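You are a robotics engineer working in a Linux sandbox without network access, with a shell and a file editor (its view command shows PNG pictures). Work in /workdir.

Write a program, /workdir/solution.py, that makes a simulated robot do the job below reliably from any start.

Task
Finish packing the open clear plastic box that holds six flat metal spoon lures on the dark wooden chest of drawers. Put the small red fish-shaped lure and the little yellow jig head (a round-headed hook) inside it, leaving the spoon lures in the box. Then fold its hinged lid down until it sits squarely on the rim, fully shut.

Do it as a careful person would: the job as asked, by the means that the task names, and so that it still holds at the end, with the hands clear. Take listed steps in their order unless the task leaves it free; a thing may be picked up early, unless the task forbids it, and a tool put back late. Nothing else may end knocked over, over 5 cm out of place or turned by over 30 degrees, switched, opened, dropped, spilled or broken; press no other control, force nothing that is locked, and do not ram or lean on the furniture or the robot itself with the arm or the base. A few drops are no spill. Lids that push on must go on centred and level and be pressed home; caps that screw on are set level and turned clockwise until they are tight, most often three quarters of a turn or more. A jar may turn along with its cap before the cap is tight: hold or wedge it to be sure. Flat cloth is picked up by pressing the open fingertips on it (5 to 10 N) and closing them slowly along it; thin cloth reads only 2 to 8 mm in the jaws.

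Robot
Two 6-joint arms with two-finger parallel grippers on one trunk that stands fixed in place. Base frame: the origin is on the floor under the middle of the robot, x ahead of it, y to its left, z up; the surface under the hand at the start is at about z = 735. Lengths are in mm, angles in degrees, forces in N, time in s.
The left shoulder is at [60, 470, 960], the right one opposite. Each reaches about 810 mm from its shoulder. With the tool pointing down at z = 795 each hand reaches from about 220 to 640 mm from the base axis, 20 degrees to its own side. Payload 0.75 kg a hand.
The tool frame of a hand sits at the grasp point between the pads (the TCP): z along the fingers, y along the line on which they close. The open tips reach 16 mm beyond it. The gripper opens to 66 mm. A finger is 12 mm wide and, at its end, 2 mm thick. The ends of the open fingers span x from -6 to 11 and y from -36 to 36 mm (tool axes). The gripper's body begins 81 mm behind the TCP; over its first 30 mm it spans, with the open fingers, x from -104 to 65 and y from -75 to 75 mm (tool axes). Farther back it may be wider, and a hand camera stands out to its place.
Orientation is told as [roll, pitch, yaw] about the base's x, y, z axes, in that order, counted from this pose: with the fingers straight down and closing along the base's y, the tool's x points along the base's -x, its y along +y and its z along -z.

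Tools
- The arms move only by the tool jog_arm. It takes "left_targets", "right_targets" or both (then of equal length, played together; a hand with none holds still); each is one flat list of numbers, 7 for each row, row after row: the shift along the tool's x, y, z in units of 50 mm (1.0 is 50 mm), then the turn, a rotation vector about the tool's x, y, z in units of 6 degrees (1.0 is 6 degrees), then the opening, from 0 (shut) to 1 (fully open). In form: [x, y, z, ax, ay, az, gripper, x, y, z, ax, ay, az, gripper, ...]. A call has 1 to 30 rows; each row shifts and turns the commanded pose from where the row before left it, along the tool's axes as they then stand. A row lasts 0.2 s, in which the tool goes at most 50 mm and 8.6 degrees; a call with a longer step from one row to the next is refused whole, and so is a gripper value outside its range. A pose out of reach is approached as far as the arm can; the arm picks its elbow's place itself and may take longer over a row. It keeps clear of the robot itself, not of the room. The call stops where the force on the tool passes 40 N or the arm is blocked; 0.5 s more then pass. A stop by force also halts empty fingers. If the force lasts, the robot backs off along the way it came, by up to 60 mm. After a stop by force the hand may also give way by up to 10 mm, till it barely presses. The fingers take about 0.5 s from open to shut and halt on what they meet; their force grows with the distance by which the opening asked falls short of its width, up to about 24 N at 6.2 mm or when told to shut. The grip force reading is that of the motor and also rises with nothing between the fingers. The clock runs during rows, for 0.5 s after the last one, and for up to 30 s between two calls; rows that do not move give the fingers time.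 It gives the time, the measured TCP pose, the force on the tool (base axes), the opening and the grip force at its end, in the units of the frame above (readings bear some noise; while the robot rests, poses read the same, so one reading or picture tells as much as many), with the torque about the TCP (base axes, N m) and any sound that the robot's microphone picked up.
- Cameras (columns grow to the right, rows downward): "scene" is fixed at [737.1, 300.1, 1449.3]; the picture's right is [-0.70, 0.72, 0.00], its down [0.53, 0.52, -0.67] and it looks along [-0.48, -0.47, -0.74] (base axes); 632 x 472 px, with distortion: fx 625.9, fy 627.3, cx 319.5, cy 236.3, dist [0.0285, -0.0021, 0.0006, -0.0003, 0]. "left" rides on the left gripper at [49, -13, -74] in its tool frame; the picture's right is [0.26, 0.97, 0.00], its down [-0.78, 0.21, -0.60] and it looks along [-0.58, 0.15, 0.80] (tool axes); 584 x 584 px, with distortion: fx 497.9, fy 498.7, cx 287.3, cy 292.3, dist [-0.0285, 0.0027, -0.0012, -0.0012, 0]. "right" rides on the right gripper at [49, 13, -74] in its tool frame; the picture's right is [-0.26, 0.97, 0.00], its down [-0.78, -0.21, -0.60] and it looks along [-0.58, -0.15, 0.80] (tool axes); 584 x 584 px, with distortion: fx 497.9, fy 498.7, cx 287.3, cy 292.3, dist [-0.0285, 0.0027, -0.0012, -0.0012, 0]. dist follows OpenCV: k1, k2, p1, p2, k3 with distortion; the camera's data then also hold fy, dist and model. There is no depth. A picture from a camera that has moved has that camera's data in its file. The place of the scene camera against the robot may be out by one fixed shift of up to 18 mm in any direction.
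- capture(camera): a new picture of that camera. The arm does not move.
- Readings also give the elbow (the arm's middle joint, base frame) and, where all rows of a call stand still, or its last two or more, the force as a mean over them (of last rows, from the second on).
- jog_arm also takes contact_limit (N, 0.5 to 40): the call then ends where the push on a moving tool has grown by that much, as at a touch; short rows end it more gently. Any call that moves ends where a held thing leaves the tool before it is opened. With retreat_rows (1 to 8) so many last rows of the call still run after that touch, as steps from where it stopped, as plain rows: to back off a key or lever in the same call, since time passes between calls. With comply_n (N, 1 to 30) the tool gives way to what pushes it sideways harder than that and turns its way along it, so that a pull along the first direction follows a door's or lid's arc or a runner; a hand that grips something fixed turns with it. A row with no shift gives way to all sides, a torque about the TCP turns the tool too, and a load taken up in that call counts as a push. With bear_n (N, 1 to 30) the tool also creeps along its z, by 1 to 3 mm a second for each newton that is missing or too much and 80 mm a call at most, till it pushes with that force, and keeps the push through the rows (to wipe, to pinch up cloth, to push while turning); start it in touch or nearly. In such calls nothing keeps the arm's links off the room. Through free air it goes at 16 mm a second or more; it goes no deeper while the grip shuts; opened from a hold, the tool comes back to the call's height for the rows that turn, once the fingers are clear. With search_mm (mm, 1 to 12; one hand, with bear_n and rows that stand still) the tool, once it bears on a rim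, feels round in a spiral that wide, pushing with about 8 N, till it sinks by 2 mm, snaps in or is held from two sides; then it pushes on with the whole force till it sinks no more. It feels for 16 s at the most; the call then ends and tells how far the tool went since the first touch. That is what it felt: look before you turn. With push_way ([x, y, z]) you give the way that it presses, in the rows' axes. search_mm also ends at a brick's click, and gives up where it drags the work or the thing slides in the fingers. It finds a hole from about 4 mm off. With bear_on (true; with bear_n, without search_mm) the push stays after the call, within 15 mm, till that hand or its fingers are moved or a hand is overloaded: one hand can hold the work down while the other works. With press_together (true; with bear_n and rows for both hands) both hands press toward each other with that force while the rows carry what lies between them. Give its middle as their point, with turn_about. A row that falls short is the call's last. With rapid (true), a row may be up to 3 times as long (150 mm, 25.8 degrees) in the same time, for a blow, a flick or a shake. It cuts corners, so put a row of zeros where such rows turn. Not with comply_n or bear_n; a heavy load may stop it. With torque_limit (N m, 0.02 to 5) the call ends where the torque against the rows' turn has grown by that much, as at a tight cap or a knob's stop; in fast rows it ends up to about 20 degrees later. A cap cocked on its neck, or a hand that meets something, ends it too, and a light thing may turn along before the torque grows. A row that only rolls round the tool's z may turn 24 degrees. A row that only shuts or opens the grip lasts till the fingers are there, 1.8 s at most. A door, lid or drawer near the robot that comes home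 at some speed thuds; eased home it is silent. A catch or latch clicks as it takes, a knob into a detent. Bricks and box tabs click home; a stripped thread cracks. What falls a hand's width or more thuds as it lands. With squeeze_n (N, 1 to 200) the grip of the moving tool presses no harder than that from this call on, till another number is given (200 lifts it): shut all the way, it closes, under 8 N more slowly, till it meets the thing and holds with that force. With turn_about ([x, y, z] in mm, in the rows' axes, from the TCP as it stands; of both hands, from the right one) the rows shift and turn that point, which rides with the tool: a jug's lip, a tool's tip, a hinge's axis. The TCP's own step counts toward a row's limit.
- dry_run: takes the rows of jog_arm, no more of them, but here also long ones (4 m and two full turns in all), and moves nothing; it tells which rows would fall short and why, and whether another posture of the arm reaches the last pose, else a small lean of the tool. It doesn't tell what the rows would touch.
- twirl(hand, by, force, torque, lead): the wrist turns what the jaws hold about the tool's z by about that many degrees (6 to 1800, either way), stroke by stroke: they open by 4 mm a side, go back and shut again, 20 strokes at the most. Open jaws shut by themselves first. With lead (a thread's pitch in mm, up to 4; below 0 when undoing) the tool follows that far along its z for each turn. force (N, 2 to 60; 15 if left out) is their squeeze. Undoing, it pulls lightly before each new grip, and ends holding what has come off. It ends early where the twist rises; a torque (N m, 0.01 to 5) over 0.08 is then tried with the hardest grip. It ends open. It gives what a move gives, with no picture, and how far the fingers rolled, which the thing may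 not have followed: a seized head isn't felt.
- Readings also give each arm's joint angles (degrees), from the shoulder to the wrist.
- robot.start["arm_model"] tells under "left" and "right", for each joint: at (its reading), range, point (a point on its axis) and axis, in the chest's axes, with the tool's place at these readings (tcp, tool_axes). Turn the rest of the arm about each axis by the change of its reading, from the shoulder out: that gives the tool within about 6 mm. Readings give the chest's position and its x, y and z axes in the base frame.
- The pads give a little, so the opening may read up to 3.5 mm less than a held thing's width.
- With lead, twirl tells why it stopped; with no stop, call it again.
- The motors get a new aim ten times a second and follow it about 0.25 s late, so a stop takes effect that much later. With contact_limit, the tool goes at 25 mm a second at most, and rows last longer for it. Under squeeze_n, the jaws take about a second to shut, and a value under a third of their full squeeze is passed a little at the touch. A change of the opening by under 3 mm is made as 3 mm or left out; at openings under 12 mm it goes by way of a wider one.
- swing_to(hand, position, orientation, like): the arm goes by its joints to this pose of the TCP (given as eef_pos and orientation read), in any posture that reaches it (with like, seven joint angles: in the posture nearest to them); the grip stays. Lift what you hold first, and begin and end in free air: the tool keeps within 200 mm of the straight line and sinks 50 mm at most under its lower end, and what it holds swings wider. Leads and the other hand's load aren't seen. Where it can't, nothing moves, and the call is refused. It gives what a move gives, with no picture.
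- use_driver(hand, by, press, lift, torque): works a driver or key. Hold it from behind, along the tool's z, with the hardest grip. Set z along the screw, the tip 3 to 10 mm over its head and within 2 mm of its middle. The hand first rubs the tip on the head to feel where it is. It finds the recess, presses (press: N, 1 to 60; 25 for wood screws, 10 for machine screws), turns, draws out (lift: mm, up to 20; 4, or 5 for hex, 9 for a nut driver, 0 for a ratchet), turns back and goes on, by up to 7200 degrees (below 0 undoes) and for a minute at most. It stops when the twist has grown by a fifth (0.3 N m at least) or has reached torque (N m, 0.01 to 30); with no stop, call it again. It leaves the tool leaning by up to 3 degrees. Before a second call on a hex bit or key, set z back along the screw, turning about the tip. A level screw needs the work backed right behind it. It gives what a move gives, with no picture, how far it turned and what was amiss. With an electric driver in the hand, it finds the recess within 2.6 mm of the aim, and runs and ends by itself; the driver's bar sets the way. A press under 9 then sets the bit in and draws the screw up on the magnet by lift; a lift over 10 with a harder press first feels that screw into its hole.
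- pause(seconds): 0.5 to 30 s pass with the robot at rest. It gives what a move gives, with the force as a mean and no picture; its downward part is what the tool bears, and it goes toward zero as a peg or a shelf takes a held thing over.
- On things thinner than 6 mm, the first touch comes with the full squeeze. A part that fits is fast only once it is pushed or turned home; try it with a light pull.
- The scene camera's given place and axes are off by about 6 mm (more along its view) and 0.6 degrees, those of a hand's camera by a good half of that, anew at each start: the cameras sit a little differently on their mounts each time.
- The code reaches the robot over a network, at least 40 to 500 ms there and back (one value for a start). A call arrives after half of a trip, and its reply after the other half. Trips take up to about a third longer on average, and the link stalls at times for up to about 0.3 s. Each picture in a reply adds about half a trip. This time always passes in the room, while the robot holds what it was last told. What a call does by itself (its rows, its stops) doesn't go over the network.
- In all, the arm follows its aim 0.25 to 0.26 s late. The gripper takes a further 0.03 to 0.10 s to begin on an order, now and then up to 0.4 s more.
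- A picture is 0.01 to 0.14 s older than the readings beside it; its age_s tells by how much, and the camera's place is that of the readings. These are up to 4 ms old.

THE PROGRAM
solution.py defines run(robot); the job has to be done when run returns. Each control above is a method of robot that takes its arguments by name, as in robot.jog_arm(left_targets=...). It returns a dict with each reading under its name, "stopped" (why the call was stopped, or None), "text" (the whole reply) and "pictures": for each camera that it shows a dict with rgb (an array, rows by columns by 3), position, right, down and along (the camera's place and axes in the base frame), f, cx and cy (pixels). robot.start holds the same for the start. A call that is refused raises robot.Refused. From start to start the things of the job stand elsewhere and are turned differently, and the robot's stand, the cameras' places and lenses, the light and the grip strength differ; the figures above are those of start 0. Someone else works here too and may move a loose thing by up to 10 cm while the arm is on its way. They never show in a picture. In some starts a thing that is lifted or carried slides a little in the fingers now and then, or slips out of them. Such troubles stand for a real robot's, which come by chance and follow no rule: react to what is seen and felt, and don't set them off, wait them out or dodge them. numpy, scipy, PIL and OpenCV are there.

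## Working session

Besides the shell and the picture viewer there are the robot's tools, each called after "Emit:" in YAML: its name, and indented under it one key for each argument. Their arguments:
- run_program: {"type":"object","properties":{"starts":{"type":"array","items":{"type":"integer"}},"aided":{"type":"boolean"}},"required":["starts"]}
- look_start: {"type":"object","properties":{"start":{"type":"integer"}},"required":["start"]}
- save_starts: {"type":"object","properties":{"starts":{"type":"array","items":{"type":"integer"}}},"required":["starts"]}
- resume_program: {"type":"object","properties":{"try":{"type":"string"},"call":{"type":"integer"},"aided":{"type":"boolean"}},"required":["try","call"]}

Start 0 reads:
clock: 0.0
left_eef_pos: [349.8, 56.1, 1023.7]
left_orientation: [0.7, 0.5, -0.1]
left_force: [-0.3, -0.5, 0.5]
left_torque: [-0.04, 0.01, 0.0]
left_width: 66.0
left_grasp_force: 0.1
left_joint angles: [55.0, 32.5, 0.0, 49.4, 0.0, 99.1, 54.9]
left_elbow: [180.9, 296.8, 1181.0]
right_eef_pos: [366.5, -201.7, 1026.3]
right_orientation: [-0.3, 0.4, 0.2]
right_force: [-0.3, -0.4, -0.8]
right_torque: [-0.05, -0.02, 0.02]
right_width: 66.0
right_grasp_force: 0.1
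right_joint angles: [41.2, 9.8, 0.0, 83.9, 0.1, 86.8, 40.9]
right_elbow: [142.9, -398.0, 1245.0]
chest position: [-0.1, 0.0, 960.0]
chest axes: [[1.0, 0.0, 0.0], [0.0, 1.0, 0.0], [0.0, 0.0, 1.0]]
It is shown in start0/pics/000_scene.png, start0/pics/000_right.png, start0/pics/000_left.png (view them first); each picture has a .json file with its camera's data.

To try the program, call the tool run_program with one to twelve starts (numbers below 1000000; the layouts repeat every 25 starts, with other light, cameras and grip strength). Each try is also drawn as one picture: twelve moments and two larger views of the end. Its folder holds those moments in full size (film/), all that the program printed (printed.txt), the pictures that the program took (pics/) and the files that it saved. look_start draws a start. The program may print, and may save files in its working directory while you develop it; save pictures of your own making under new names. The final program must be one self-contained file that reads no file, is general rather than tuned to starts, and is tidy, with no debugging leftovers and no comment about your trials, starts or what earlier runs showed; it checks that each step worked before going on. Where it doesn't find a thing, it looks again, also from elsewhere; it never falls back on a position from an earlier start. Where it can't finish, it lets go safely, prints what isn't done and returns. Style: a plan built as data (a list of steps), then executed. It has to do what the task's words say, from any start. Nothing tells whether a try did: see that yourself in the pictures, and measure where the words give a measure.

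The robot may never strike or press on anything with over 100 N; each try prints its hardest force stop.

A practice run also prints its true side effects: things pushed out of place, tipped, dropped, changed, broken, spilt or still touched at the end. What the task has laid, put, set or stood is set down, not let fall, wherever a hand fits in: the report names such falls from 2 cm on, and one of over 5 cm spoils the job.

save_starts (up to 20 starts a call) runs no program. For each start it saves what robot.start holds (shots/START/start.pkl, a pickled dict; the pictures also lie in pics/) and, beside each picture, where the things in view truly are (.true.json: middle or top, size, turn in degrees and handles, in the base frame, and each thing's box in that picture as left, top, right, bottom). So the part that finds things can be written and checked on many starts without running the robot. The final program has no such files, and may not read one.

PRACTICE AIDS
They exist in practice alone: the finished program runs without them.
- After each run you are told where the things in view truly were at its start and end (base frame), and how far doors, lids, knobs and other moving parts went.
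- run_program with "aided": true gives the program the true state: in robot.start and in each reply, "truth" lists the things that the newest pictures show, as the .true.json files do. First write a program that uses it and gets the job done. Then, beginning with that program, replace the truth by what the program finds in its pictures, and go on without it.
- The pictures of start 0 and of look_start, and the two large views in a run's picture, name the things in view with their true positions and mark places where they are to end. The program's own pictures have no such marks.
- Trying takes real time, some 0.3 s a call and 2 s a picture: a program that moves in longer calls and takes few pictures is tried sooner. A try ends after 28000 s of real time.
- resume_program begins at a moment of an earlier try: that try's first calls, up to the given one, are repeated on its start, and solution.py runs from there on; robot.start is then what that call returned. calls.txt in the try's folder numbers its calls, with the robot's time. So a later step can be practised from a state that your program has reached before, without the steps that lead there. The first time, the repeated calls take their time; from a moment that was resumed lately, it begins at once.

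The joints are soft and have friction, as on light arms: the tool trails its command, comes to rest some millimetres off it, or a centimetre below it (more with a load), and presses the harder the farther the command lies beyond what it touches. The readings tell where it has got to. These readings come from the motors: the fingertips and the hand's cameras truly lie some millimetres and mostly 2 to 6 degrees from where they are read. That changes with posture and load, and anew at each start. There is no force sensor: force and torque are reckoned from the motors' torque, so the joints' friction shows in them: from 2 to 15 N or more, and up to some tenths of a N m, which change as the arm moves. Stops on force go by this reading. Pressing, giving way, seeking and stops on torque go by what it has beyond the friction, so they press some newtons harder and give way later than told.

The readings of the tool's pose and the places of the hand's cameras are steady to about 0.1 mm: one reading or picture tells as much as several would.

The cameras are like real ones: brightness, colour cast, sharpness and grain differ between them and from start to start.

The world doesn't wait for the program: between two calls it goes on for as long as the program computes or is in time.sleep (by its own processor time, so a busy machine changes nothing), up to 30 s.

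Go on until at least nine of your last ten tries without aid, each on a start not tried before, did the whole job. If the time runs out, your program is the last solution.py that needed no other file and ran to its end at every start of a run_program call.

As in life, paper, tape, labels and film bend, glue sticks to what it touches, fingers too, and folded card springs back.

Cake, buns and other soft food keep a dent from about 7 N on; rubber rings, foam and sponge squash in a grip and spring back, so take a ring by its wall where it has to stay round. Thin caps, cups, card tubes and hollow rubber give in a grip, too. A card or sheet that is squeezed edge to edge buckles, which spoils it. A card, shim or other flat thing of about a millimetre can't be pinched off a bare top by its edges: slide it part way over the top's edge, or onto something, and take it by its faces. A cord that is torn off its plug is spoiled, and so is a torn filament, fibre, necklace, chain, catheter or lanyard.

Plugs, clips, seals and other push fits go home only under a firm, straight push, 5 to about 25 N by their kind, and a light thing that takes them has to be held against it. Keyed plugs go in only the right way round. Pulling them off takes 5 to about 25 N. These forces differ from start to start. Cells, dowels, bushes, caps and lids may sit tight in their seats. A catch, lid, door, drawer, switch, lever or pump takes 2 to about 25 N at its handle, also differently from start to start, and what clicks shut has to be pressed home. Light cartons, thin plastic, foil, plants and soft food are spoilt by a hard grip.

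```bash
cd /workdir; ls -laR . | head -50; cat start0/pics/*.json; nproc; free -g; python3 -V; pip list 2>/dev/null | head -50
```

```text
.:
total 16
drwxr-xr-x  4 agent agent 4096 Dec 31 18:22 .
drwxr-xr-x 22 root  root  4096 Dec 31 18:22 ..
drwxr-xr-x  2 agent agent 4096 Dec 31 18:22 pics
drwxr-xr-x  3 agent agent 4096 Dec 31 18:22 start0

./pics:
total 8
drwxr-xr-x 2 agent agent 4096 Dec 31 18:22 .
drwxr-xr-x 4 agent agent 4096 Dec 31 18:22 ..

./start0:
total 12
drwxr-xr-x 3 agent agent 4096 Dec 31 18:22 .
drwxr-xr-x 4 agent agent 4096 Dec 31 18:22 ..
drwxr-xr-x 2 agent agent 4096 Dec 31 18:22 pics

./start0/pics:
total 1372
drwxr-xr-x 2 agent agent   4096 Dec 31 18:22 .
drwxr-xr-x 3 agent agent   4096 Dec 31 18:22 ..
-rw-r--r-- 1 agent agent    273 Jan  1  1970 000_left.json
-rw-r--r-- 1 agent agent 414293 Jan  1  1970 000_left.png
-rw-r--r-- 1 agent agent    278 Jan  1  1970 000_right.json
-rw-r--r-- 1 agent agent 483017 Jan  1  1970 000_right.png
-rw-r--r-- 1 agent agent    275 Jan  1  1970 000_scene.json
-rw-r--r-- 1 agent agent 480667 Jan  1  1970 000_scene.png
{"position": [302.6, 42.6, 1098.4], "right": [-0.2543, 0.967, 0.0151], "down": [0.781, 0.1961, 0.5929], "along": [0.5704, 0.1626, -0.8051], "f": 497.9, "cx": 287.3, "cy": 292.3, "fy": 498.7, "dist": [-0.0285, 0.0027, -0.0012, -0.0012, 0], "model": "radial", "age_s": 0.041}{"position": [319.0, -188.0, 1101.7], "right": [0.2531, 0.9674, -0.0058], "down": [0.7802, -0.2006, 0.5925], "along": [0.572, -0.1545, -0.8056], "f": 497.9, "cx": 287.3, "cy": 292.3, "fy": 498.7, "dist": [-0.0285, 0.0027, -0.0012, -0.0012, 0], "model": "radial", "age_s": 0.038}{"position": [737.1, 300.1, 1449.3], "right": [-0.6976, 0.7165, 0.0], "down": [0.5323, 0.5183, -0.6694], "along": [-0.4796, -0.4669, -0.7429], "f": 625.9, "cx":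 319.5, "cy": 236.3, "fy": 627.3, "dist": [0.0285, -0.0021, 0.0006, -0.0003, 0], "model": "radial", "age_s": 0.122}2
               total        used        free      shared  buff/cache   available
Mem:               3           0           3           0           0           3
Swap:              0           0           0
Python 3.13.15
```

View /workdir/start0/pics/000_scene.png

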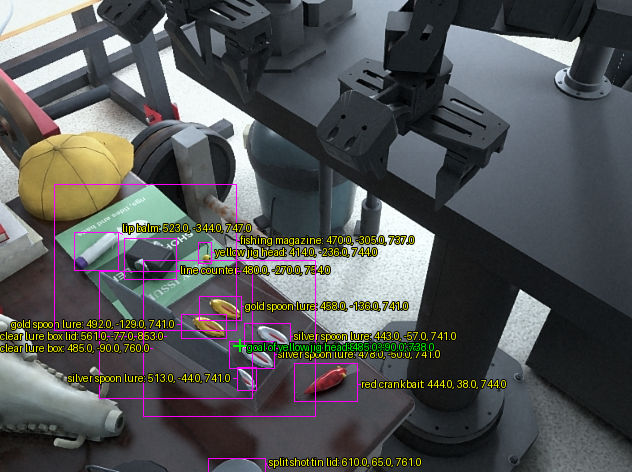

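View /workdir/start0/pics/000_right.png

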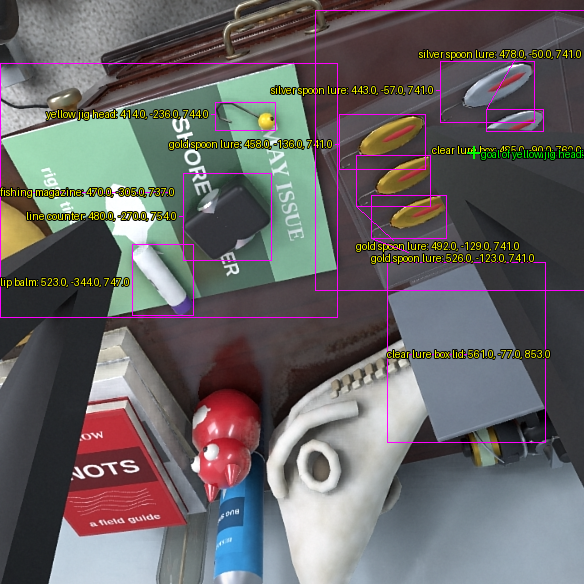

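View /workdir/start0/pics/000_left.png

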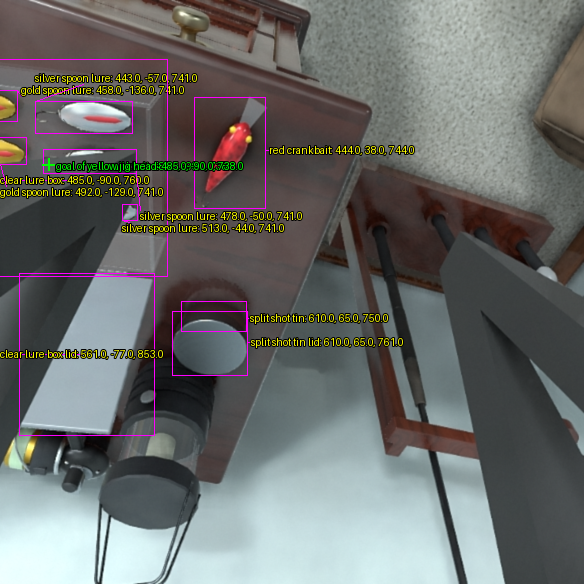

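Emit:
save_starts:
  starts: [0,1,2,3,4,5,6,7,8,9,10,11,12,13,14,15,16,17,18,19]

```text
shots/0: start.pkl, pics/000_scene.true.json, pics/000_right.true.json, pics/000_left.true.json
shots/1: start.pkl, pics/000_scene.true.json, pics/000_right.true.json, pics/000_left.true.json
shots/2: start.pkl, pics/000_scene.true.json, pics/000_right.true.json, pics/000_left.true.json
shots/3: start.pkl, pics/000_scene.true.json, pics/000_right.true.json, pics/000_left.true.json
shots/4: start.pkl, pics/000_scene.true.json, pics/000_right.true.json, pics/000_left.true.json
shots/5: start.pkl, pics/000_scene.true.json, pics/000_right.true.json, pics/000_left.true.json
shots/6: start.pkl, pics/000_scene.true.json, pics/000_right.true.json, pics/000_left.true.json
shots/7: start.pkl, pics/000_scene.true.json, pics/000_right.true.json, pics/000_left.true.json
shots/8: start.pkl, pics/000_scene.true.json, pics/000_right.true.json, pics/000_left.true.json
shots/9: start.pkl, pics/000_scene.true.json, pics/000_right.true.json, pics/000_left.true.json
shots/10: start.pkl, pics/000_scene.true.json, pics/000_right.true.json, pics/000_left.true.json
shots/11: start.pkl, pics/000_scene.true.json, pics/000_right.true.json, pics/000_left.true.json
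shots/12: start.pkl, pics/000_scene.true.json, pics/000_right.true.json, pics/000_left.true.json
shots/13: start.pkl, pics/000_scene.true.json, pics/000_right.true.json, pics/000_left.true.json
shots/14: start.pkl, pics/000_scene.true.json, pics/000_right.true.json, pics/000_left.true.json
shots/15: start.pkl, pics/000_scene.true.json, pics/000_right.true.json, pics/000_left.true.json
shots/16: start.pkl, pics/000_scene.true.json, pics/000_right.true.json, pics/000_left.true.json
shots/17: start.pkl, pics/000_scene.true.json, pics/000_right.true.json, pics/000_left.true.json
shots/18: start.pkl, pics/000_scene.true.json, pics/000_right.true.json, pics/000_left.true.json
shots/19: start.pkl, pics/000_scene.true.json, pics/000_right.true.json, pics/000_left.true.json
```

Emit:
save_starts:
  starts: [20,21,22,23,24,25,26,27,28,29,30,31,32,33,34,35,36,37,38,39]

```text
shots/20: start.pkl, pics/000_scene.true.json, pics/000_right.true.json, pics/000_left.true.json
shots/21: start.pkl, pics/000_scene.true.json, pics/000_right.true.json, pics/000_left.true.json
shots/22: start.pkl, pics/000_scene.true.json, pics/000_right.true.json, pics/000_left.true.json
shots/23: start.pkl, pics/000_scene.true.json, pics/000_right.true.json, pics/000_left.true.json
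shots/24: start.pkl, pics/000_scene.true.json, pics/000_right.true.json, pics/000_left.true.json
shots/25: start.pkl, pics/000_scene.true.json, pics/000_right.true.json, pics/000_left.true.json
shots/26: start.pkl, pics/000_scene.true.json, pics/000_right.true.json, pics/000_left.true.json
shots/27: start.pkl, pics/000_scene.true.json, pics/000_right.true.json, pics/000_left.true.json
shots/28: start.pkl, pics/000_scene.true.json, pics/000_right.true.json, pics/000_left.true.json
shots/29: start.pkl, pics/000_scene.true.json, pics/000_right.true.json, pics/000_left.true.json
shots/30: start.pkl, pics/000_scene.true.json, pics/000_right.true.json, pics/000_left.true.json
shots/31: start.pkl, pics/000_scene.true.json, pics/000_right.true.json, pics/000_left.true.json
shots/32: start.pkl, pics/000_scene.true.json, pics/000_right.true.json, pics/000_left.true.json
shots/33: start.pkl, pics/000_scene.true.json, pics/000_right.true.json, pics/000_left.true.json
shots/34: start.pkl, pics/000_scene.true.json, pics/000_right.true.json, pics/000_left.true.json
shots/35: start.pkl, pics/000_scene.true.json, pics/000_right.true.json, pics/000_left.true.json
shots/36: start.pkl, pics/000_scene.true.json, pics/000_right.true.json, pics/000_left.true.json
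shots/37: start.pkl, pics/000_scene.true.json, pics/000_right.true.json, pics/000_left.true.json
shots/38: start.pkl, pics/000_scene.true.json, pics/000_right.true.json, pics/000_left.true.json
shots/39: start.pkl, pics/000_scene.true.json, pics/000_right.true.json, pics/000_left.true.json
```

```bash
cd /workdir; cat shots/0/pics/000_scene.true.json; echo; cat shots/0/pics/000_right.true.json; echo; python3 -c "
import pickle
d=pickle.load(open('shots/0/start.pkl','rb'))
for k,v in d.items():
    if k=='pictures':
        for c,p in v.items(): print(c,{a:(b if a!='rgb' else b.shape) for a,b in p.items()})
    else: print(k,repr(v))
"
```

```text
{"time_s": 0.0, "things": [{"name": "red crankbait", "centre": [444.0, 38.0, 744.0], "size": [60.0, 18.0, 18.0], "yaw": -15.0, "tilt": 0, "foot_top_z": [735.0, 753.0], "box": [294, 363, 357, 401]}, {"name": "clear lure box", "top": [485.0, -90.0, 738.0], "size": [170.0, 120.0], "yaw": -80.0}, {"name": "yellow jig head", "centre": [414.0, -236.0, 744.0], "size": [43.0, 22.0, 14.0], "yaw": -132.0, "tilt": 2, "foot_top_z": [736.0, 752.0], "box": [198, 242, 211, 263]}, {"name": "clear lure box lid", "centre": [561.0, -77.0, 853.0], "handles": [[573.0, -75.0, 921.0]], "moves": "turns", "axis": [-0.17, 0.98, 0.0], "pivot": [549.0, -79.0, 787.0], "now": 100.0, "shut_open": [0.0, 110.0], "box": [99, 271, 252, 398]}, {"name": "line counter", "centre": [480.0, -270.0, 754.0], "size": [40.0, 60.0, 30.0], "yaw": 20.0, "tilt": 0, "foot_top_z": [739.0, 769.0], "box": [124, 238, 176, 279]}, {"name": "gold spoon lure", "centre": [458.0, -136.0, 741.0], "size": [44.0, 19.0, 6.0], "yaw": -80.0, "tilt": 0, "foot_top_z": [738.0, 744.0], "box": [199, 296, 241, 320]}, {"name": "silver spoon lure", "centre": [443.0, -57.0, 741.0], "size": [44.0, 19.0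, 6.0], "yaw": -79.0, "tilt": 0, "foot_top_z": [738.0, 744.0], "box": [244, 323, 290, 348]}, {"name": "clear lure box", "centre": [485.0, -90.0, 760.0], "size": [176.0, 126.0, 50.0], "yaw": -80.0, "tilt": 0, "foot_top_z": [735.0, 785.0], "box": [143, 260, 315, 416]}, {"name": "gold spoon lure", "centre": [492.0, -129.0, 741.0], "size": [44.0, 19.0, 6.0], "yaw": -77.0, "tilt": 0, "foot_top_z": [738.0, 744.0], "box": [181, 314, 226, 338]}, {"name": "fishing magazine", "centre": [470.0, -305.0, 737.0], "size": [170.0, 220.0, 4.0], "yaw": -3.0, "tilt": 0, "foot_top_z": [735.0, 739.0], "box": [54, 184, 236, 330]}, {"name": "silver spoon lure", "centre": [478.0, -50.0, 741.0], "size": [44.0, 19.0, 6.0], "yaw": -81.0, "tilt": 0, "foot_top_z": [738.0, 744.0], "box": [229, 341, 274, 368]}, {"name": "gold spoon lure", "centre": [526.0, -123.0, 741.0], "size": [44.0, 19.0, 6.0], "yaw": -81.0, "tilt": 0, "foot_top_z": [738.0, 744.0]}, {"name": "silver spoon lure", "centre": [513.0, -44.0, 741.0], "size": [44.0, 19.0, 6.0], "yaw": -83.0, "tilt": 0, "foot_top_z": [738.0, 744.0], "box": [237, 367, 256, 390]}, {"name": "lip balm", "centre": [523.0, -344.0, 747.0], "size": [17.0, 17.0, 68.0], "yaw": -114.0, "tilt": 90, "foot_top_z": [739.0, 756.0], "box": [74, 232, 118, 270]}, {"name": "split shot tin lid", "centre": [610.0, 65.0, 761.0], "size": [66.0, 66.0, 13.0], "yaw": 0.0, "tilt": 0, "foot_top_z": [755.0, 768.0], "box": [208, 458, 265, 477]}, {"name": "split shot tin", "centre": [610.0, 65.0, 750.0], "size": [60.0, 60.0, 30.0], "yaw": 0.0, "tilt": 0, "foot_top_z": [735.0, 765.0]}]}
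{"time_s": 0.0, "things": [{"name": "red crankbait", "centre": [444.0, 38.0, 744.0], "size": [60.0, 18.0, 18.0], "yaw": -15.0, "tilt": 0, "foot_top_z": [735.0, 753.0]}, {"name": "clear lure box", "top": [485.0, -90.0, 738.0], "size": [170.0, 120.0], "yaw": -80.0}, {"name": "yellow jig head", "centre": [414.0, -236.0, 744.0], "size": [43.0, 22.0, 14.0], "yaw": -132.0, "tilt": 2, "foot_top_z": [736.0, 752.0], "box": [215, 102, 275, 130]}, {"name": "clear lure box lid", "centre": [561.0, -77.0, 853.0], "handles": [[573.0, -75.0, 921.0]], "moves": "turns", "axis": [-0.17, 0.98, 0.0], "pivot": [549.0, -79.0, 787.0], "now": 100.0, "shut_open": [0.0, 110.0], "box": [387, 262, 545, 442]}, {"name": "line counter", "centre": [480.0, -270.0, 754.0], "size": [40.0, 60.0, 30.0], "yaw": 20.0, "tilt": 0, "foot_top_z": [739.0, 769.0], "box": [183, 173, 271, 260]}, {"name": "gold spoon lure", "centre": [458.0, -136.0, 741.0], "size": [44.0, 19.0, 6.0], "yaw": -80.0, "tilt": 0, "foot_top_z": [738.0, 744.0], "box": [339, 114, 425, 169]}, {"name": "silver spoon lure", "centre": [443.0, -57.0, 741.0], "size": [44.0, 19.0, 6.0], "yaw": -79.0, "tilt": 0, "foot_top_z": [738.0, 744.0], "box": [440, 61, 534, 122]}, {"name": "clear lure box", "centre": [485.0, -90.0, 760.0], "size": [176.0, 126.0, 50.0], "yaw": -80.0, "tilt": 0, "foot_top_z": [735.0, 785.0], "box": [315, 10, 588, 290]}, {"name": "gold spoon lure", "centre": [492.0, -129.0, 741.0], "size": [44.0, 19.0, 6.0], "yaw": -77.0, "tilt": 0, "foot_top_z": [738.0, 744.0], "box": [356, 155, 430, 206]}, {"name": "fishing magazine", "centre": [470.0, -305.0, 737.0], "size": [170.0, 220.0, 4.0], "yaw": -3.0, "tilt": 0, "foot_top_z": [735.0, 739.0], "box": [0, 63, 337, 317]}, {"name": "silver spoon lure", "centre": [478.0, -50.0, 741.0], "size":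 [44.0, 19.0, 6.0], "yaw": -81.0, "tilt": 0, "foot_top_z": [738.0, 744.0], "box": [486, 109, 543, 131]}, {"name": "gold spoon lure", "centre": [526.0, -123.0, 741.0], "size": [44.0, 19.0, 6.0], "yaw": -81.0, "tilt": 0, "foot_top_z": [738.0, 744.0], "box": [371, 195, 446, 238]}, {"name": "silver spoon lure", "centre": [513.0, -44.0, 741.0], "size": [44.0, 19.0, 6.0], "yaw": -83.0, "tilt": 0, "foot_top_z": [738.0, 744.0]}, {"name": "lip balm", "centre": [523.0, -344.0, 747.0], "size": [17.0, 17.0, 68.0], "yaw": -114.0, "tilt": 90, "foot_top_z": [739.0, 756.0], "box": [132, 244, 193, 315]}, {"name": "split shot tin lid", "centre": [610.0, 65.0, 761.0], "size": [66.0, 66.0, 13.0], "yaw": 0.0, "tilt": 0, "foot_top_z": [755.0, 768.0]}, {"name": "split shot tin", "centre": [610.0, 65.0, 750.0], "size": [60.0, 60.0, 30.0], "yaw": 0.0, "tilt": 0, "foot_top_z": [735.0, 765.0]}]}
stopped None
text 'clock: 0.0\nleft_eef_pos: [349.8, 56.1, 1023.7]\nleft_orientation: [0.7, 0.5, -0.1]\nleft_force: [-0.3, -0.5, 0.5]\nleft_torque: [-0.04, 0.01, 0.0]\nleft_width: 66.0\nleft_grasp_force: 0.1\nleft_joint angles: [55.0, 32.5, 0.0, 49.4, 0.0, 99.1, 54.9]\nleft_elbow: [180.9, 296.8, 1181.0]\nright_eef_pos: [366.5, -201.7, 1026.3]\nright_orientation: [-0.3, 0.4, 0.2]\nright_force: [-0.3, -0.4, -0.8]\nright_torque: [-0.05, -0.02, 0.02]\nright_width: 66.0\nright_grasp_force: 0.1\nright_joint angles: [41.2, 9.8, 0.0, 83.9, 0.1, 86.8, 40.9]\nright_elbow: [142.9, -398.0, 1245.0]\nchest position: [-0.1, 0.0, 960.0]\nchest axes: [[1.0, 0.0, 0.0], [0.0, 1.0, 0.0], [0.0, 0.0, 1.0]]'
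clock 0.0
left_eef_pos [349.8, 56.1, 1023.7]
left_orientation [0.7, 0.5, -0.1]
left_force [-0.3, -0.5, 0.5]
left_torque [-0.04, 0.01, 0.0]
left_width 66.0
left_grasp_force 0.1
left_joint angles [55.0, 32.5, 0.0, 49.4, 0.0, 99.1, 54.9]
left_elbow [180.9, 296.8, 1181.0]
right_eef_pos [366.5, -201.7, 1026.3]
right_orientation [-0.3, 0.4, 0.2]
right_force [-0.3, -0.4, -0.8]
right_torque [-0.05, -0.02, 0.02]
right_width 66.0
right_grasp_force 0.1
right_joint angles [41.2, 9.8, 0.0, 83.9, 0.1, 86.8, 40.9]
right_elbow [142.9, -398.0, 1245.0]
chest position [-0.1, 0.0, 960.0]
chest axes [[1.0, 0.0, 0.0], [0.0, 1.0, 0.0], [0.0, 0.0, 1.0]]
scene {'position': array([ 737.1,  300.1, 1449.3]), 'right': array([-0.6976,  0.7165,  0.    ]), 'down': array([ 0.5323,  0.5183, -0.6694]), 'along': array([-0.4796, -0.4669, -0.7429]), 'f': 625.9, 'cx': 319.5, 'cy': 236.3, 'fy': 627.3, 'dist': array([ 0.0285, -0.0021,  0.0006, -0.0003,  0.    ]), 'model': 'radial', 'age_s': 0.122, 'rgb': (472, 632, 3)}
right {'position': array([ 319. , -188. , 1101.7]), 'right': array([ 0.2531,  0.9674, -0.0058]), 'down': array([ 0.7802, -0.2006,  0.5925]), 'along': array([ 0.572 , -0.1545, -0.8056]), 'f': 497.9, 'cx': 287.3, 'cy': 292.3, 'fy': 498.7, 'dist': array([-0.0285,  0.0027, -0.0012, -0.0012,  0.    ]), 'model': 'radial', 'age_s': 0.038, 'rgb': (584, 584, 3)}
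left {'position': array([ 302.6,   42.6, 1098.4]), 'right': array([-0.2543,  0.967 ,  0.0151]), 'down': array([0.781 , 0.1961, 0.5929]), 'along': array([ 0.5704,  0.1626, -0.8051]), 'f': 497.9, 'cx': 287.3, 'cy': 292.3, 'fy': 498.7, 'dist': array([-0.0285,  0.0027, -0.0012, -0.0012,  0.    ]), 'model': 'radial', 'age_s': 0.041, 'rgb': (584, 584, 3)}
arm_model {'left': {'at': [55.01, 32.5, 0.0, 49.38, 0.04, 99.06, 54.89], 'range': [[-175.0, 175.0], [-104.0, 70.0], [0.0, 0.0], [2.0, 178.0], [-175.0, 175.0], [-105.0, 126.0], [-175.0, 175.0]], 'point': [[60.0, 470.0, -48.0], [60.0, 470.0, 0.0], [60.0, 470.0, 0.0], [181.2, 296.8, 221.0], [294.8, 134.6, 249.3], [351.5, 53.5, 263.4], [350.5, 54.9, 158.7]], 'axis': [[0.0, 0.0, -1.0], [0.8193, 0.5734, 0.0], [0.0, 0.0, 0.0], [0.8193, 0.5734, 0.0], [-0.5677, 0.811, -0.1414], [0.8193, 0.5734, -0.0007], [0.0099, -0.0129, 0.9999]], 'slides': [False, False, False, False, False, False, False], 'tcp': [349.6, 56.1, 63.7], 'tool_axes': [[-1.0, 0.0014, 0.0091], [0.0015, 0.9999, 0.0129], [-0.0091, 0.0129, -0.9999]]}, 'right': {'at': [41.16, 9.83, 0.0, 83.86, 0.08, 86.84, 40.92], 'range': [[-175.0, 175.0], [-104.0, 70.0], [0.0, 0.0], [2.0, 178.0], [-175.0, 175.0], [-105.0, 126.0], [-175.0, 175.0]], 'point': [[60.0, -470.0, -48.1], [60.0, -470.0, 0.0], [60.0, -470.0, 0.0], [142.7, -397.7, 285.4], [293.0, -266.3, 272.6], [368.1, -200.6, 266.1], [367.3, -201.2, 161.4]], 'axis': [[0.0, 0.0, 1.0], [-0.6581, 0.7529, 0.0], [0.0, 0.0, 0.0], [-0.6581, 0.7529, 0.0], [0.7513, 0.6568, -0.0643], [-0.6581, 0.753, 0.0014], [-0.0078, -0.005, -1.0]], 'slides': [False, False, False, False, False, False, False], 'tcp': [366.7, -201.6, 66.4], 'tool_axes': [[-1.0, -0.0032, 0.007], [-0.0032, 1.0, -0.0049], [-0.007, -0.005, -1.0]]}}
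```

```bash
cd /workdir; mkdir -p dev view; cat > dev/tab.py <<'E'
import json,pickle,numpy as np
for s in range(40):
    T={}
    L=[]
    for c in ('scene','left','right'):
        for t in json.load(open(f'shots/{s}/pics/000_{c}.true.json'))['things']:
            k=(t['name'],tuple(t.get('centre',t.get('top'))))
            if k not in T: T[k]=t
    d=pickle.load(open(f'shots/{s}/start.pkl','rb'))
    g=lambda n:[t for k,t in T.items() if k[0]==n and 'centre' in t]
    b=g('clear lure box')[0]; l=g('clear lure box lid')[0]; r=g('red crankbait'); j=g('yellow jig head')
    print(s,'box',b['centre'],b['size'],b['yaw'],'lid',l['now'],l['pivot'],l['handles'],'| red',[(x['centre'],x['size'],x['yaw'],x['tilt']) for x in r],'| jig',[(x['centre'],x['size'],x['yaw'],x['tilt']) for x in j])
    print('     L',d['left_eef_pos'],'R',d['right_eef_pos'],'scene',d['pictures']['scene']['position'],d['pictures']['scene']['rgb'].shape,d['pictures']['left']['rgb'].shape, d['chest position'], sorted(set(k[0] for k in T)-{'clear lure box','clear lure box lid','red crankbait','yellow jig head','gold spoon lure','silver spoon lure'}))
E
python3 dev/tab.py
```

```text
0 box [485.0, -90.0, 760.0] [176.0, 126.0, 50.0] -80.0 lid 100.0 [549.0, -79.0, 787.0] [[573.0, -75.0, 921.0]] | red [([444.0, 38.0, 744.0], [60.0, 18.0, 18.0], -15.0, 0)] | jig [([414.0, -236.0, 744.0], [43.0, 22.0, 14.0], -132.0, 2)]
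     L [349.8, 56.1, 1023.7] R [366.5, -201.7, 1026.3] scene [ 737.1  300.1 1449.3] (472, 632, 3) (584, 584, 3) [-0.1, 0.0, 960.0] ['fishing magazine', 'line counter', 'lip balm', 'split shot tin', 'split shot tin lid']
1 box [385.0, -90.0, 760.0] [176.0, 126.0, 50.0] -80.0 lid 100.0 [449.0, -79.0, 787.0] [[473.0, -75.0, 921.0]] | red [([361.0, 60.0, 744.0], [60.0, 18.0, 18.0], 19.0, 0)] | jig [([313.0, -225.0, 744.0], [43.0, 22.0, 14.0], -109.0, 2)]
     L [284.5, 57.8, 1075.1] R [295.0, -196.7, 1128.0] scene [ 612.5 -354.1 1522.7] (472, 632, 3) (584, 584, 3) [-0.1, 0.2, 959.8] ['camping lantern power button', 'fishing magazine', 'line counter', 'split shot tin', 'split shot tin lid']
2 box [485.0, -90.0, 760.0] [176.0, 126.0, 50.0] -80.0 lid 100.0 [549.0, -79.0, 787.0] [[573.0, -75.0, 921.0]] | red [([444.0, 76.0, 744.0], [60.0, 18.0, 18.0], -44.0, 0)] | jig [([408.0, -345.0, 744.0], [43.0, 22.0, 14.0], 49.0, 2)]
     L [279.1, 79.3, 1056.7] R [341.7, -241.3, 1053.8] scene [ 753.3 -403.7 1530.6] (472, 632, 3) (584, 584, 3) [-0.0, -0.1, 959.9] ['fishing magazine', 'line counter', 'lip balm', 'split shot tin lid', 'yellow cap']
3 box [385.0, -90.0, 760.0] [176.0, 126.0, 50.0] -80.0 lid 100.0 [449.0, -79.0, 787.0] [[473.0, -75.0, 921.0]] | red [([404.0, 53.0, 744.0], [60.0, 18.0, 18.0], 5.0, 0)] | jig [([313.0, -278.0, 744.0], [43.0, 22.0, 14.0], -123.0, 2)]
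     L [281.5, 69.6, 1060.4] R [276.7, -222.1, 1149.9] scene [ 371.  -946.1 1610.7] (472, 632, 3) (584, 584, 3) [0.2, -0.1, 960.0] ['camping lantern', 'camping lantern power button', 'line counter', 'split shot tin', 'split shot tin lid']
4 box [485.0, -90.0, 760.0] [176.0, 126.0, 50.0] -80.0 lid 100.0 [549.0, -79.0, 787.0] [[573.0, -75.0, 921.0]] | red [([505.0, 84.0, 744.0], [60.0, 18.0, 18.0], 32.0, 0)] | jig [([404.0, -283.0, 744.0], [43.0, 22.0, 14.0], 112.0, 2)]
     L [343.9, 84.8, 1024.7] R [401.3, -258.1, 1026.3] scene [ 648.6 -639.8 1385.8] (472, 632, 3) (584, 584, 3) [0.1, -0.1, 960.0] ['fishing magazine', 'line counter', 'lip balm', 'split shot tin lid', 'yellow cap']
5 box [435.0, -90.0, 760.0] [176.0, 126.0, 50.0] -80.0 lid 100.0 [499.0, -79.0, 787.0] [[523.0, -75.0, 921.0]] | red [([430.0, 71.0, 744.0], [60.0, 18.0, 18.0], -14.0, 0)] | jig [([369.0, -301.0, 744.0], [43.0, 22.0, 14.0], 98.0, 2)]
     L [283.3, 65.2, 1080.8] R [297.2, -193.0, 1094.3] scene [ 235.9 -640.6 1438.9] (472, 632, 3) (584, 584, 3) [-0.1, -0.1, 959.9] ['fishing magazine', 'line counter', 'lip balm', 'split shot tin', 'split shot tin lid']
6 box [435.0, -140.0, 760.0] [176.0, 126.0, 50.0] -80.0 lid 100.0 [499.0, -129.0, 787.0] [[523.0, -125.0, 921.0]] | red [([352.0, 18.0, 744.0], [60.0, 18.0, 18.0], 41.0, 0)] | jig [([365.0, -331.0, 744.0], [43.0, 22.0, 14.0], 168.0, 2)]
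     L [289.9, 2.8, 1050.6] R [326.2, -261.9, 1096.6] scene [-160.3 -348.8 1461.3] (472, 632, 3) (584, 584, 3) [0.1, -0.0, 960.1] ['fishing magazine', 'line counter', 'lip balm', 'split shot tin', 'split shot tin lid']
7 box [435.0, -90.0, 760.0] [176.0, 126.0, 50.0] -80.0 lid 100.0 [499.0, -79.0, 787.0] [[523.0, -75.0, 921.0]] | red [([429.0, 102.0, 744.0], [60.0, 18.0, 18.0], 13.0, 0)] | jig [([379.0, -353.0, 744.0], [43.0, 22.0, 14.0], -60.0, 2)]
     L [288.4, 31.8, 1065.4] R [346.2, -235.0, 1080.5] scene [ 350.1  545.4 1348.3] (472, 632, 3) (584, 584, 3) [0.2, 0.2, 960.2] ['fishing magazine', 'line counter', 'lip balm', 'split shot tin lid', 'yellow cap']
8 box [435.0, -90.0, 760.0] [176.0, 126.0, 50.0] -80.0 lid 100.0 [499.0, -79.0, 787.0] [[523.0, -75.0, 921.0]] | red [([422.0, 65.0, 744.0], [60.0, 18.0, 18.0], 133.0, 0)] | jig [([354.0, -297.0, 744.0], [43.0, 22.0, 14.0], -94.0, 2)]
     L [283.1, 64.2, 1068.9] R [412.0, -356.8, 1061.8] scene [ 329.9  779.9 1584.9] (472, 632, 3) (584, 584, 3) [0.1, -0.0, 959.9] ['fishing magazine', 'knots book', 'line counter', 'lip balm', 'pond life book', 'red owl figurine', 'turkey feather', 'yellow cap']
9 box [435.0, -90.0, 760.0] [176.0, 126.0, 50.0] -80.0 lid 100.0 [499.0, -79.0, 787.0] [[523.0, -75.0, 921.0]] | red [([412.0, 66.0, 744.0], [60.0, 18.0, 18.0], 166.0, 0)] | jig [([386.0, -234.0, 744.0], [43.0, 22.0, 14.0], 0.0, 2)]
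     L [349.6, 57.1, 1024.5] R [349.3, -229.2, 1061.5] scene [ 667.5  223.3 1518.4] (472, 632, 3) (584, 584, 3) [-0.1, -0.0, 960.0] ['camping lantern power button', 'fishing magazine', 'line counter', 'lip balm', 'split shot tin', 'split shot tin lid']
10 box [435.0, -90.0, 760.0] [176.0, 126.0, 50.0] -80.0 lid 100.0 [499.0, -79.0, 787.0] [[523.0, -75.0, 921.0]] | red [([448.0, 108.0, 744.0], [60.0, 18.0, 18.0], 87.0, 0)] | jig [([376.0, -353.0, 744.0], [43.0, 22.0, 14.0], -64.0, 2)]
     L [287.8, 35.6, 1048.2] R [302.5, -184.3, 1076.1] scene [ 323.  -700.3 1452.2] (472, 632, 3) (584, 584, 3) [-0.1, 0.1, 960.2] ['fishing magazine', 'line counter', 'lip balm', 'split shot tin', 'split shot tin lid']
11 box [385.0, -90.0, 760.0] [176.0, 126.0, 50.0] -80.0 lid 100.0 [449.0, -79.0, 787.0] [[473.0, -75.0, 921.0]] | red [([342.0, 86.0, 744.0], [60.0, 18.0, 18.0], -71.0, 0)] | jig [([357.0, -357.0, 744.0], [43.0, 22.0, 14.0], 82.0, 2)]
     L [287.6, 37.5, 1068.2] R [326.7, -261.3, 1080.0] scene [ 505.8  515.7 1338.6] (472, 632, 3) (584, 584, 3) [-0.0, 0.0, 960.1] ['camping lantern power button', 'fishing magazine', 'line counter', 'lip balm', 'split shot tin lid']
12 box [435.0, -90.0, 760.0] [176.0, 126.0, 50.0] -80.0 lid 100.0 [499.0, -79.0, 787.0] [[523.0, -75.0, 921.0]] | red [([373.0, 105.0, 744.0], [60.0, 18.0, 18.0], -116.0, 0)] | jig [([350.0, -345.0, 744.0], [43.0, 22.0, 14.0], -127.0, 2)]
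     L [350.9, 47.6, 1023.9] R [336.3, -248.5, 1108.2] scene [ 656.2  221.7 1556. ] (472, 632, 3) (584, 584, 3) [0.0, 0.1, 960.0] ['camping lantern', 'camping lantern power button', 'line counter', 'split shot tin', 'split shot tin lid']
13 box [435.0, -90.0, 760.0] [176.0, 126.0, 50.0] -80.0 lid 100.0 [499.0, -79.0, 787.0] [[523.0, -75.0, 921.0]] | red [([409.0, 104.0, 744.0], [60.0, 18.0, 18.0], 105.0, 0)] | jig [([356.0, -320.0, 744.0], [43.0, 22.0, 14.0], 85.0, 2)]
     L [352.8, 29.8, 1023.6] R [294.4, -197.0, 1103.9] scene [ 372.  -667.1 1434.7] (472, 632, 3) (584, 584, 3) [-0.1, -0.0, 960.1] ['camping lantern', 'camping lantern power button', 'line counter', 'split shot tin', 'split shot tin lid']
14 box [435.0, -140.0, 760.0] [176.0, 126.0, 50.0] -80.0 lid 100.0 [499.0, -129.0, 787.0] [[523.0, -125.0, 921.0]] | red [([390.0, 35.0, 744.0], [60.0, 18.0, 18.0], -68.0, 0)] | jig [([359.0, -285.0, 744.0], [43.0, 22.0, 14.0], -10.0, 2)]
     L [352.2, 37.3, 1023.3] R [439.8, -348.6, 1055.9] scene [ 673.6  226.5 1482.7] (472, 632, 3) (584, 584, 3) [0.1, -0.1, 960.0] ['camping lantern power button', 'fishing magazine', 'line counter', 'lip balm', 'red owl figurine', 'split shot tin', 'split shot tin lid', 'yellow cap']
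15 box [485.0, -90.0, 760.0] [176.0, 126.0, 50.0] -80.0 lid 100.0 [549.0, -79.0, 787.0] [[573.0, -75.0, 921.0]] | red [([454.0, 88.0, 744.0], [60.0, 18.0, 18.0], -149.0, 0)] | jig [([411.0, -231.0, 744.0], [43.0, 22.0, 14.0], -115.0, 2)]
     L [341.6, 93.4, 1025.5] R [361.9, -209.4, 1026.9] scene [ 401.  -618.  1416.9] (472, 632, 3) (584, 584, 3) [0.0, 0.0, 960.2] ['fishing magazine', 'line counter', 'lip balm', 'split shot tin', 'split shot tin lid']
16 box [435.0, -90.0, 760.0] [176.0, 126.0, 50.0] -80.0 lid 100.0 [499.0, -79.0, 787.0] [[523.0, -75.0, 921.0]] | red [([386.0, 112.0, 744.0], [60.0, 18.0, 18.0], 15.0, 0)] | jig [([369.0, -284.0, 744.0], [43.0, 22.0, 14.0], -112.0, 2)]
     L [342.9, 89.6, 1025.1] R [360.2, -211.9, 1053.8] scene [-182.2 -408.  1377.4] (472, 632, 3) (584, 584, 3) [-0.1, -0.0, 960.0] ['fishing magazine', 'line counter', 'lip balm', 'split shot tin', 'split shot tin lid']
17 box [435.0, -90.0, 760.0] [176.0, 126.0, 50.0] -80.0 lid 100.0 [499.0, -79.0, 787.0] [[523.0, -75.0, 921.0]] | red [([377.0, 83.0, 744.0], [60.0, 18.0, 18.0], -54.0, 0)] | jig [([362.0, -238.0, 744.0], [43.0, 22.0, 14.0], -172.0, 2)]
     L [352.1, 38.7, 1024.3] R [348.2, -231.2, 1081.8] scene [ 618.9 -346.3 1545.9] (472, 632, 3) (584, 584, 3) [0.0, 0.0, 959.9] ['camping lantern power button', 'fishing magazine', 'line counter', 'split shot tin', 'split shot tin lid']
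18 box [435.0, -90.0, 760.0] [176.0, 126.0, 50.0] -80.0 lid 100.0 [499.0, -79.0, 787.0] [[523.0, -75.0, 921.0]] | red [([454.0, 68.0, 744.0], [60.0, 18.0, 18.0], -21.0, 0)] | jig [([360.0, -232.0, 744.0], [43.0, 22.0, 14.0], 10.0, 2)]
     L [278.9, 80.8, 1079.3] R [281.4, -214.8, 1145.2] scene [ 461.3  372.6 1520. ] (472, 632, 3) (584, 584, 3) [-0.0, -0.1, 960.0] ['camping lantern power button', 'fishing magazine', 'line counter', 'split shot tin', 'split shot tin lid']
19 box [435.0, -90.0, 760.0] [176.0, 126.0, 50.0] -80.0 lid 100.0 [499.0, -79.0, 787.0] [[523.0, -75.0, 921.0]] | red [([467.0, 52.0, 744.0], [60.0, 18.0, 18.0], 131.0, 0)] | jig [([362.0, -324.0, 744.0], [43.0, 22.0, 14.0], 16.0, 2)]
     L [353.3, 26.8, 1023.0] R [362.1, -310.4, 1095.0] scene [ 663.9 -518.4 1495.4] (472, 632, 3) (584, 584, 3) [0.1, 0.1, 960.1] ['camping lantern power button', 'fishing magazine', 'line counter', 'split shot tin', 'split shot tin lid']
20 box [435.0, -90.0, 760.0] [176.0, 126.0, 50.0] -80.0 lid 100.0 [499.0, -79.0, 787.0] [[523.0, -75.0, 921.0]] | red [([402.0, 70.0, 744.0], [60.0, 18.0, 18.0], -138.0, 0)] | jig [([363.0, -237.0, 744.0], [43.0, 22.0, 14.0], 16.0, 2)]
     L [287.4, 41.7, 1045.4] R [280.5, -216.2, 1129.5] scene [ 333.9 -615.4 1423.5] (472, 632, 3) (584, 584, 3) [0.1, -0.0, 960.0] ['camping lantern power button', 'fishing magazine', 'line counter', 'split shot tin', 'split shot tin lid']
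21 box [435.0, -140.0, 760.0] [176.0, 126.0, 50.0] -80.0 lid 100.0 [499.0, -129.0, 787.0] [[523.0, -125.0, 921.0]] | red [([467.0, 49.0, 744.0], [60.0, 18.0, 18.0], 106.0, 0)] | jig [([353.0, -345.0, 744.0], [43.0, 22.0, 14.0], 81.0, 2)]
     L [289.7, 2.8, 1023.6] R [300.1, -291.9, 1156.6] scene [ 648.1 -543.7 1489.9] (472, 632, 3) (584, 584, 3) [0.0, -0.1, 960.1] ['camping lantern', 'camping lantern power button', 'line counter', 'split shot tin', 'split shot tin lid']
22 box [485.0, -90.0, 760.0] [176.0, 126.0, 50.0] -80.0 lid 100.0 [549.0, -79.0, 787.0] [[573.0, -75.0, 921.0]] | red [([508.0, 68.0, 744.0], [60.0, 18.0, 18.0], -33.0, 0)] | jig [([410.0, -274.0, 744.0], [43.0, 22.0, 14.0], -155.0, 2)]
     L [350.0, 55.8, 1024.2] R [283.3, -212.2, 1133.6] scene [ 677.2 -472.4 1512.2] (472, 632, 3) (584, 584, 3) [0.1, 0.0, 960.0] ['camping lantern', 'camping lantern power button', 'line counter', 'split shot tin', 'split shot tin lid']
23 box [435.0, -90.0, 760.0] [176.0, 126.0, 50.0] -80.0 lid 100.0 [499.0, -79.0, 787.0] [[523.0, -75.0, 921.0]] | red [([408.0, 109.0, 744.0], [60.0, 18.0, 18.0], 139.0, 0)] | jig [([360.0, -271.0, 744.0], [43.0, 22.0, 14.0], 37.0, 2)]
     L [339.2, 101.6, 1024.9] R [308.0, -175.3, 1077.7] scene [ 417.2  527.5 1375.5] (472, 632, 3) (584, 584, 3) [-0.1, 0.0, 959.9] ['camping lantern power button', 'fishing magazine', 'line counter', 'split shot tin', 'split shot tin lid']
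24 box [385.0, -90.0, 760.0] [176.0, 126.0, 50.0] -80.0 lid 100.0 [449.0, -79.0, 787.0] [[473.0, -75.0, 921.0]] | red [([374.0, 72.0, 744.0], [60.0, 18.0, 18.0], 25.0, 0)] | jig [([305.0, -280.0, 744.0], [43.0, 22.0, 14.0], -146.0, 2)]
     L [288.7, 31.5, 1062.7] R [364.2, -289.3, 1100.6] scene [-221.6 -405.9 1387.7] (472, 632, 3) (584, 584, 3) [0.1, 0.0, 960.0] ['camping lantern power button', 'fishing magazine', 'line counter', 'lip balm', 'split shot tin lid']
25 box [485.0, -90.0, 760.0] [176.0, 126.0, 50.0] -80.0 lid 100.0 [549.0, -79.0, 787.0] [[573.0, -75.0, 921.0]] | red [([444.0, 38.0, 744.0], [60.0, 18.0, 18.0], -15.0, 0)] | jig [([414.0, -236.0, 744.0], [43.0, 22.0, 14.0], -132.0, 2)]
     L [340.0, 99.4, 1024.4] R [283.3, -212.6, 1119.2] scene [ 595.9  274.9 1544.8] (472, 632, 3) (584, 584, 3) [0.1, -0.0, 960.1] ['camping lantern', 'camping lantern power button', 'line counter', 'split shot tin', 'split shot tin lid']
26 box [385.0, -90.0, 760.0] [176.0, 126.0, 50.0] -80.0 lid 100.0 [449.0, -79.0, 787.0] [[473.0, -75.0, 921.0]] | red [([361.0, 60.0, 744.0], [60.0, 18.0, 18.0], 19.0, 0)] | jig [([313.0, -225.0, 744.0], [43.0, 22.0, 14.0], -109.0, 2)]
     L [283.4, 63.0, 1065.3] R [352.8, -224.8, 1081.0] scene [-364.9 -503.9 1700.9] (472, 632, 3) (584, 584, 3) [-0.1, 0.0, 960.2] ['fishing magazine', 'line counter', 'lip balm', 'split shot tin', 'split shot tin lid']
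27 box [485.0, -90.0, 760.0] [176.0, 126.0, 50.0] -80.0 lid 100.0 [549.0, -79.0, 787.0] [[573.0, -75.0, 921.0]] | red [([444.0, 76.0, 744.0], [60.0, 18.0, 18.0], -44.0, 0)] | jig [([408.0, -345.0, 744.0], [43.0, 22.0, 14.0], 49.0, 2)]
     L [287.3, 43.7, 1062.8] R [298.5, -190.9, 1119.1] scene [ 619.7 -574.3 1492.9] (472, 632, 3) (584, 584, 3) [0.2, 0.1, 960.1] ['fishing magazine', 'line counter', 'split shot tin lid']
28 box [385.0, -90.0, 760.0] [176.0, 126.0, 50.0] -80.0 lid 100.0 [449.0, -79.0, 787.0] [[473.0, -75.0, 921.0]] | red [([404.0, 53.0, 744.0], [60.0, 18.0, 18.0], 5.0, 0)] | jig [([313.0, -278.0, 744.0], [43.0, 22.0, 14.0], -123.0, 2)]
     L [286.4, 47.0, 1052.1] R [367.6, -317.6, 1093.8] scene [ 635.   312.4 1440. ] (472, 632, 3) (584, 584, 3) [-0.0, 0.3, 960.1] ['fishing magazine', 'line counter', 'lip balm', 'split shot tin lid', 'yellow cap']
29 box [485.0, -90.0, 760.0] [176.0, 126.0, 50.0] -80.0 lid 100.0 [549.0, -79.0, 787.0] [[573.0, -75.0, 921.0]] | red [([505.0, 84.0, 744.0], [60.0, 18.0, 18.0], 32.0, 0)] | jig [([404.0, -283.0, 744.0], [43.0, 22.0, 14.0], 112.0, 2)]
     L [284.0, 59.1, 1067.7] R [330.4, -256.6, 1080.2] scene [ 663.6 -500.7 1512.4] (472, 632, 3) (584, 584, 3) [0.0, -0.1, 960.0] ['fishing magazine', 'line counter', 'lip balm', 'split shot tin lid', 'yellow cap']
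30 box [435.0, -90.0, 760.0] [176.0, 126.0, 50.0] -80.0 lid 100.0 [499.0, -79.0, 787.0] [[523.0, -75.0, 921.0]] | red [([430.0, 71.0, 744.0], [60.0, 18.0, 18.0], -14.0, 0)] | jig [([369.0, -301.0, 744.0], [43.0, 22.0, 14.0], 98.0, 2)]
     L [353.2, 32.7, 1024.0] R [315.5, -275.1, 1137.3] scene [ 349.7 -702.4 1367.3] (472, 632, 3) (584, 584, 3) [0.0, -0.0, 959.9] ['camping lantern', 'camping lantern power button', 'line counter', 'split shot tin', 'split shot tin lid']
31 box [435.0, -140.0, 760.0] [176.0, 126.0, 50.0] -80.0 lid 100.0 [499.0, -129.0, 787.0] [[523.0, -125.0, 921.0]] | red [([352.0, 18.0, 744.0], [60.0, 18.0, 18.0], 41.0, 0)] | jig [([365.0, -331.0, 744.0], [43.0, 22.0, 14.0], 168.0, 2)]
     L [289.5, 10.0, 1024.4] R [296.2, -332.6, 1064.1] scene [ 599.7 -546.2 1481.5] (472, 632, 3) (584, 584, 3) [-0.1, 0.0, 960.0] ['fishing magazine', 'line counter', 'lip balm', 'split shot tin lid', 'yellow cap']
32 box [435.0, -90.0, 760.0] [176.0, 126.0, 50.0] -80.0 lid 100.0 [499.0, -79.0, 787.0] [[523.0, -75.0, 921.0]] | red [([429.0, 102.0, 744.0], [60.0, 18.0, 18.0], 13.0, 0)] | jig [([379.0, -353.0, 744.0], [43.0, 22.0, 14.0], -60.0, 2)]
     L [286.3, 47.7, 1049.8] R [323.2, -265.9, 1132.4] scene [ 705.  -652.9 1331.9] (472, 632, 3) (584, 584, 3) [-0.0, -0.1, 959.9] ['camping lantern power button', 'fishing magazine', 'line counter', 'split shot tin', 'split shot tin lid']
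33 box [435.0, -90.0, 760.0] [176.0, 126.0, 50.0] -80.0 lid 100.0 [499.0, -79.0, 787.0] [[523.0, -75.0, 921.0]] | red [([422.0, 65.0, 744.0], [60.0, 18.0, 18.0], 133.0, 0)] | jig [([354.0, -297.0, 744.0], [43.0, 22.0, 14.0], -94.0, 2)]
     L [284.8, 55.6, 1088.3] R [338.8, -245.4, 1088.1] scene [ 310.  -673.9 1416. ] (472, 632, 3) (584, 584, 3) [-0.2, -0.1, 960.0] ['fishing magazine', 'line counter', 'lip balm', 'split shot tin lid', 'yellow cap']
34 box [435.0, -90.0, 760.0] [176.0, 126.0, 50.0] -80.0 lid 100.0 [499.0, -79.0, 787.0] [[523.0, -75.0, 921.0]] | red [([412.0, 66.0, 744.0], [60.0, 18.0, 18.0], 166.0, 0)] | jig [([386.0, -234.0, 744.0], [43.0, 22.0, 14.0], 0.0, 2)]
     L [344.0, 83.7, 1024.9] R [441.8, -335.9, 1047.6] scene [ 604.   792.6 1483.8] (472, 632, 3) (584, 584, 3) [0.3, 0.1, 959.9] ['fishing magazine', 'knots book', 'line counter', 'lip balm', 'red owl figurine', 'split shot tin', 'split shot tin lid', 'yellow cap']
35 box [435.0, -90.0, 760.0] [176.0, 126.0, 50.0] -80.0 lid 100.0 [499.0, -79.0, 787.0] [[523.0, -75.0, 921.0]] | red [([448.0, 108.0, 744.0], [60.0, 18.0, 18.0], 87.0, 0)] | jig [([376.0, -353.0, 744.0], [43.0, 22.0, 14.0], -64.0, 2)]
     L [349.7, 55.3, 1024.1] R [345.9, -234.5, 1027.2] scene [ 649.8  356.8 1477.8] (472, 632, 3) (584, 584, 3) [-0.0, -0.0, 960.0] ['fishing magazine', 'line counter', 'lip balm', 'split shot tin', 'split shot tin lid']
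36 box [385.0, -90.0, 760.0] [176.0, 126.0, 50.0] -80.0 lid 100.0 [449.0, -79.0, 787.0] [[473.0, -75.0, 921.0]] | red [([342.0, 86.0, 744.0], [60.0, 18.0, 18.0], -71.0, 0)] | jig [([357.0, -357.0, 744.0], [43.0, 22.0, 14.0], 82.0, 2)]
     L [286.0, 48.0, 1075.3] R [286.6, -207.9, 1128.6] scene [-295.6 -428.6 1364.7] (472, 632, 3) (584, 584, 3) [0.2, -0.1, 960.0] ['camping lantern power button', 'fishing magazine', 'line counter', 'split shot tin', 'split shot tin lid']
37 box [435.0, -90.0, 760.0] [176.0, 126.0, 50.0] -80.0 lid 100.0 [499.0, -79.0, 787.0] [[523.0, -75.0, 921.0]] | red [([373.0, 105.0, 744.0], [60.0, 18.0, 18.0], -116.0, 0)] | jig [([350.0, -345.0, 744.0], [43.0, 22.0, 14.0], -127.0, 2)]
     L [352.2, 36.1, 1023.2] R [273.9, -225.0, 1145.8] scene [ 638.1 -551.1 1478.5] (472, 632, 3) (584, 584, 3) [0.2, 0.2, 960.0] ['camping lantern', 'camping lantern power button', 'line counter', 'split shot tin', 'split shot tin lid']
38 box [435.0, -90.0, 760.0] [176.0, 126.0, 50.0] -80.0 lid 100.0 [499.0, -79.0, 787.0] [[523.0, -75.0, 921.0]] | red [([409.0, 104.0, 744.0], [60.0, 18.0, 18.0], 105.0, 0)] | jig [([356.0, -320.0, 744.0], [43.0, 22.0, 14.0], 85.0, 2)]
     L [287.6, 39.0, 1083.0] R [300.7, -187.5, 1124.4] scene [ 605.6 -660.8 1352.5] (472, 632, 3) (584, 584, 3) [-0.1, -0.1, 960.0] ['camping lantern power button', 'fishing magazine', 'line counter', 'split shot tin', 'split shot tin lid']
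39 box [435.0, -140.0, 760.0] [176.0, 126.0, 50.0] -80.0 lid 100.0 [499.0, -129.0, 787.0] [[523.0, -125.0, 921.0]] | red [([390.0, 35.0, 744.0], [60.0, 18.0, 18.0], -68.0, 0)] | jig [([359.0, -285.0, 744.0], [43.0, 22.0, 14.0], -10.0, 2)]
     L [290.1, -2.4, 1023.5] R [367.4, -350.1, 1085.2] scene [ 298.1  630.2 1721.5] (472, 632, 3) (584, 584, 3) [-0.1, -0.0, 960.1] ['fishing magazine', 'line counter', 'lip balm', 'split shot tin lid', 'yellow cap']
```

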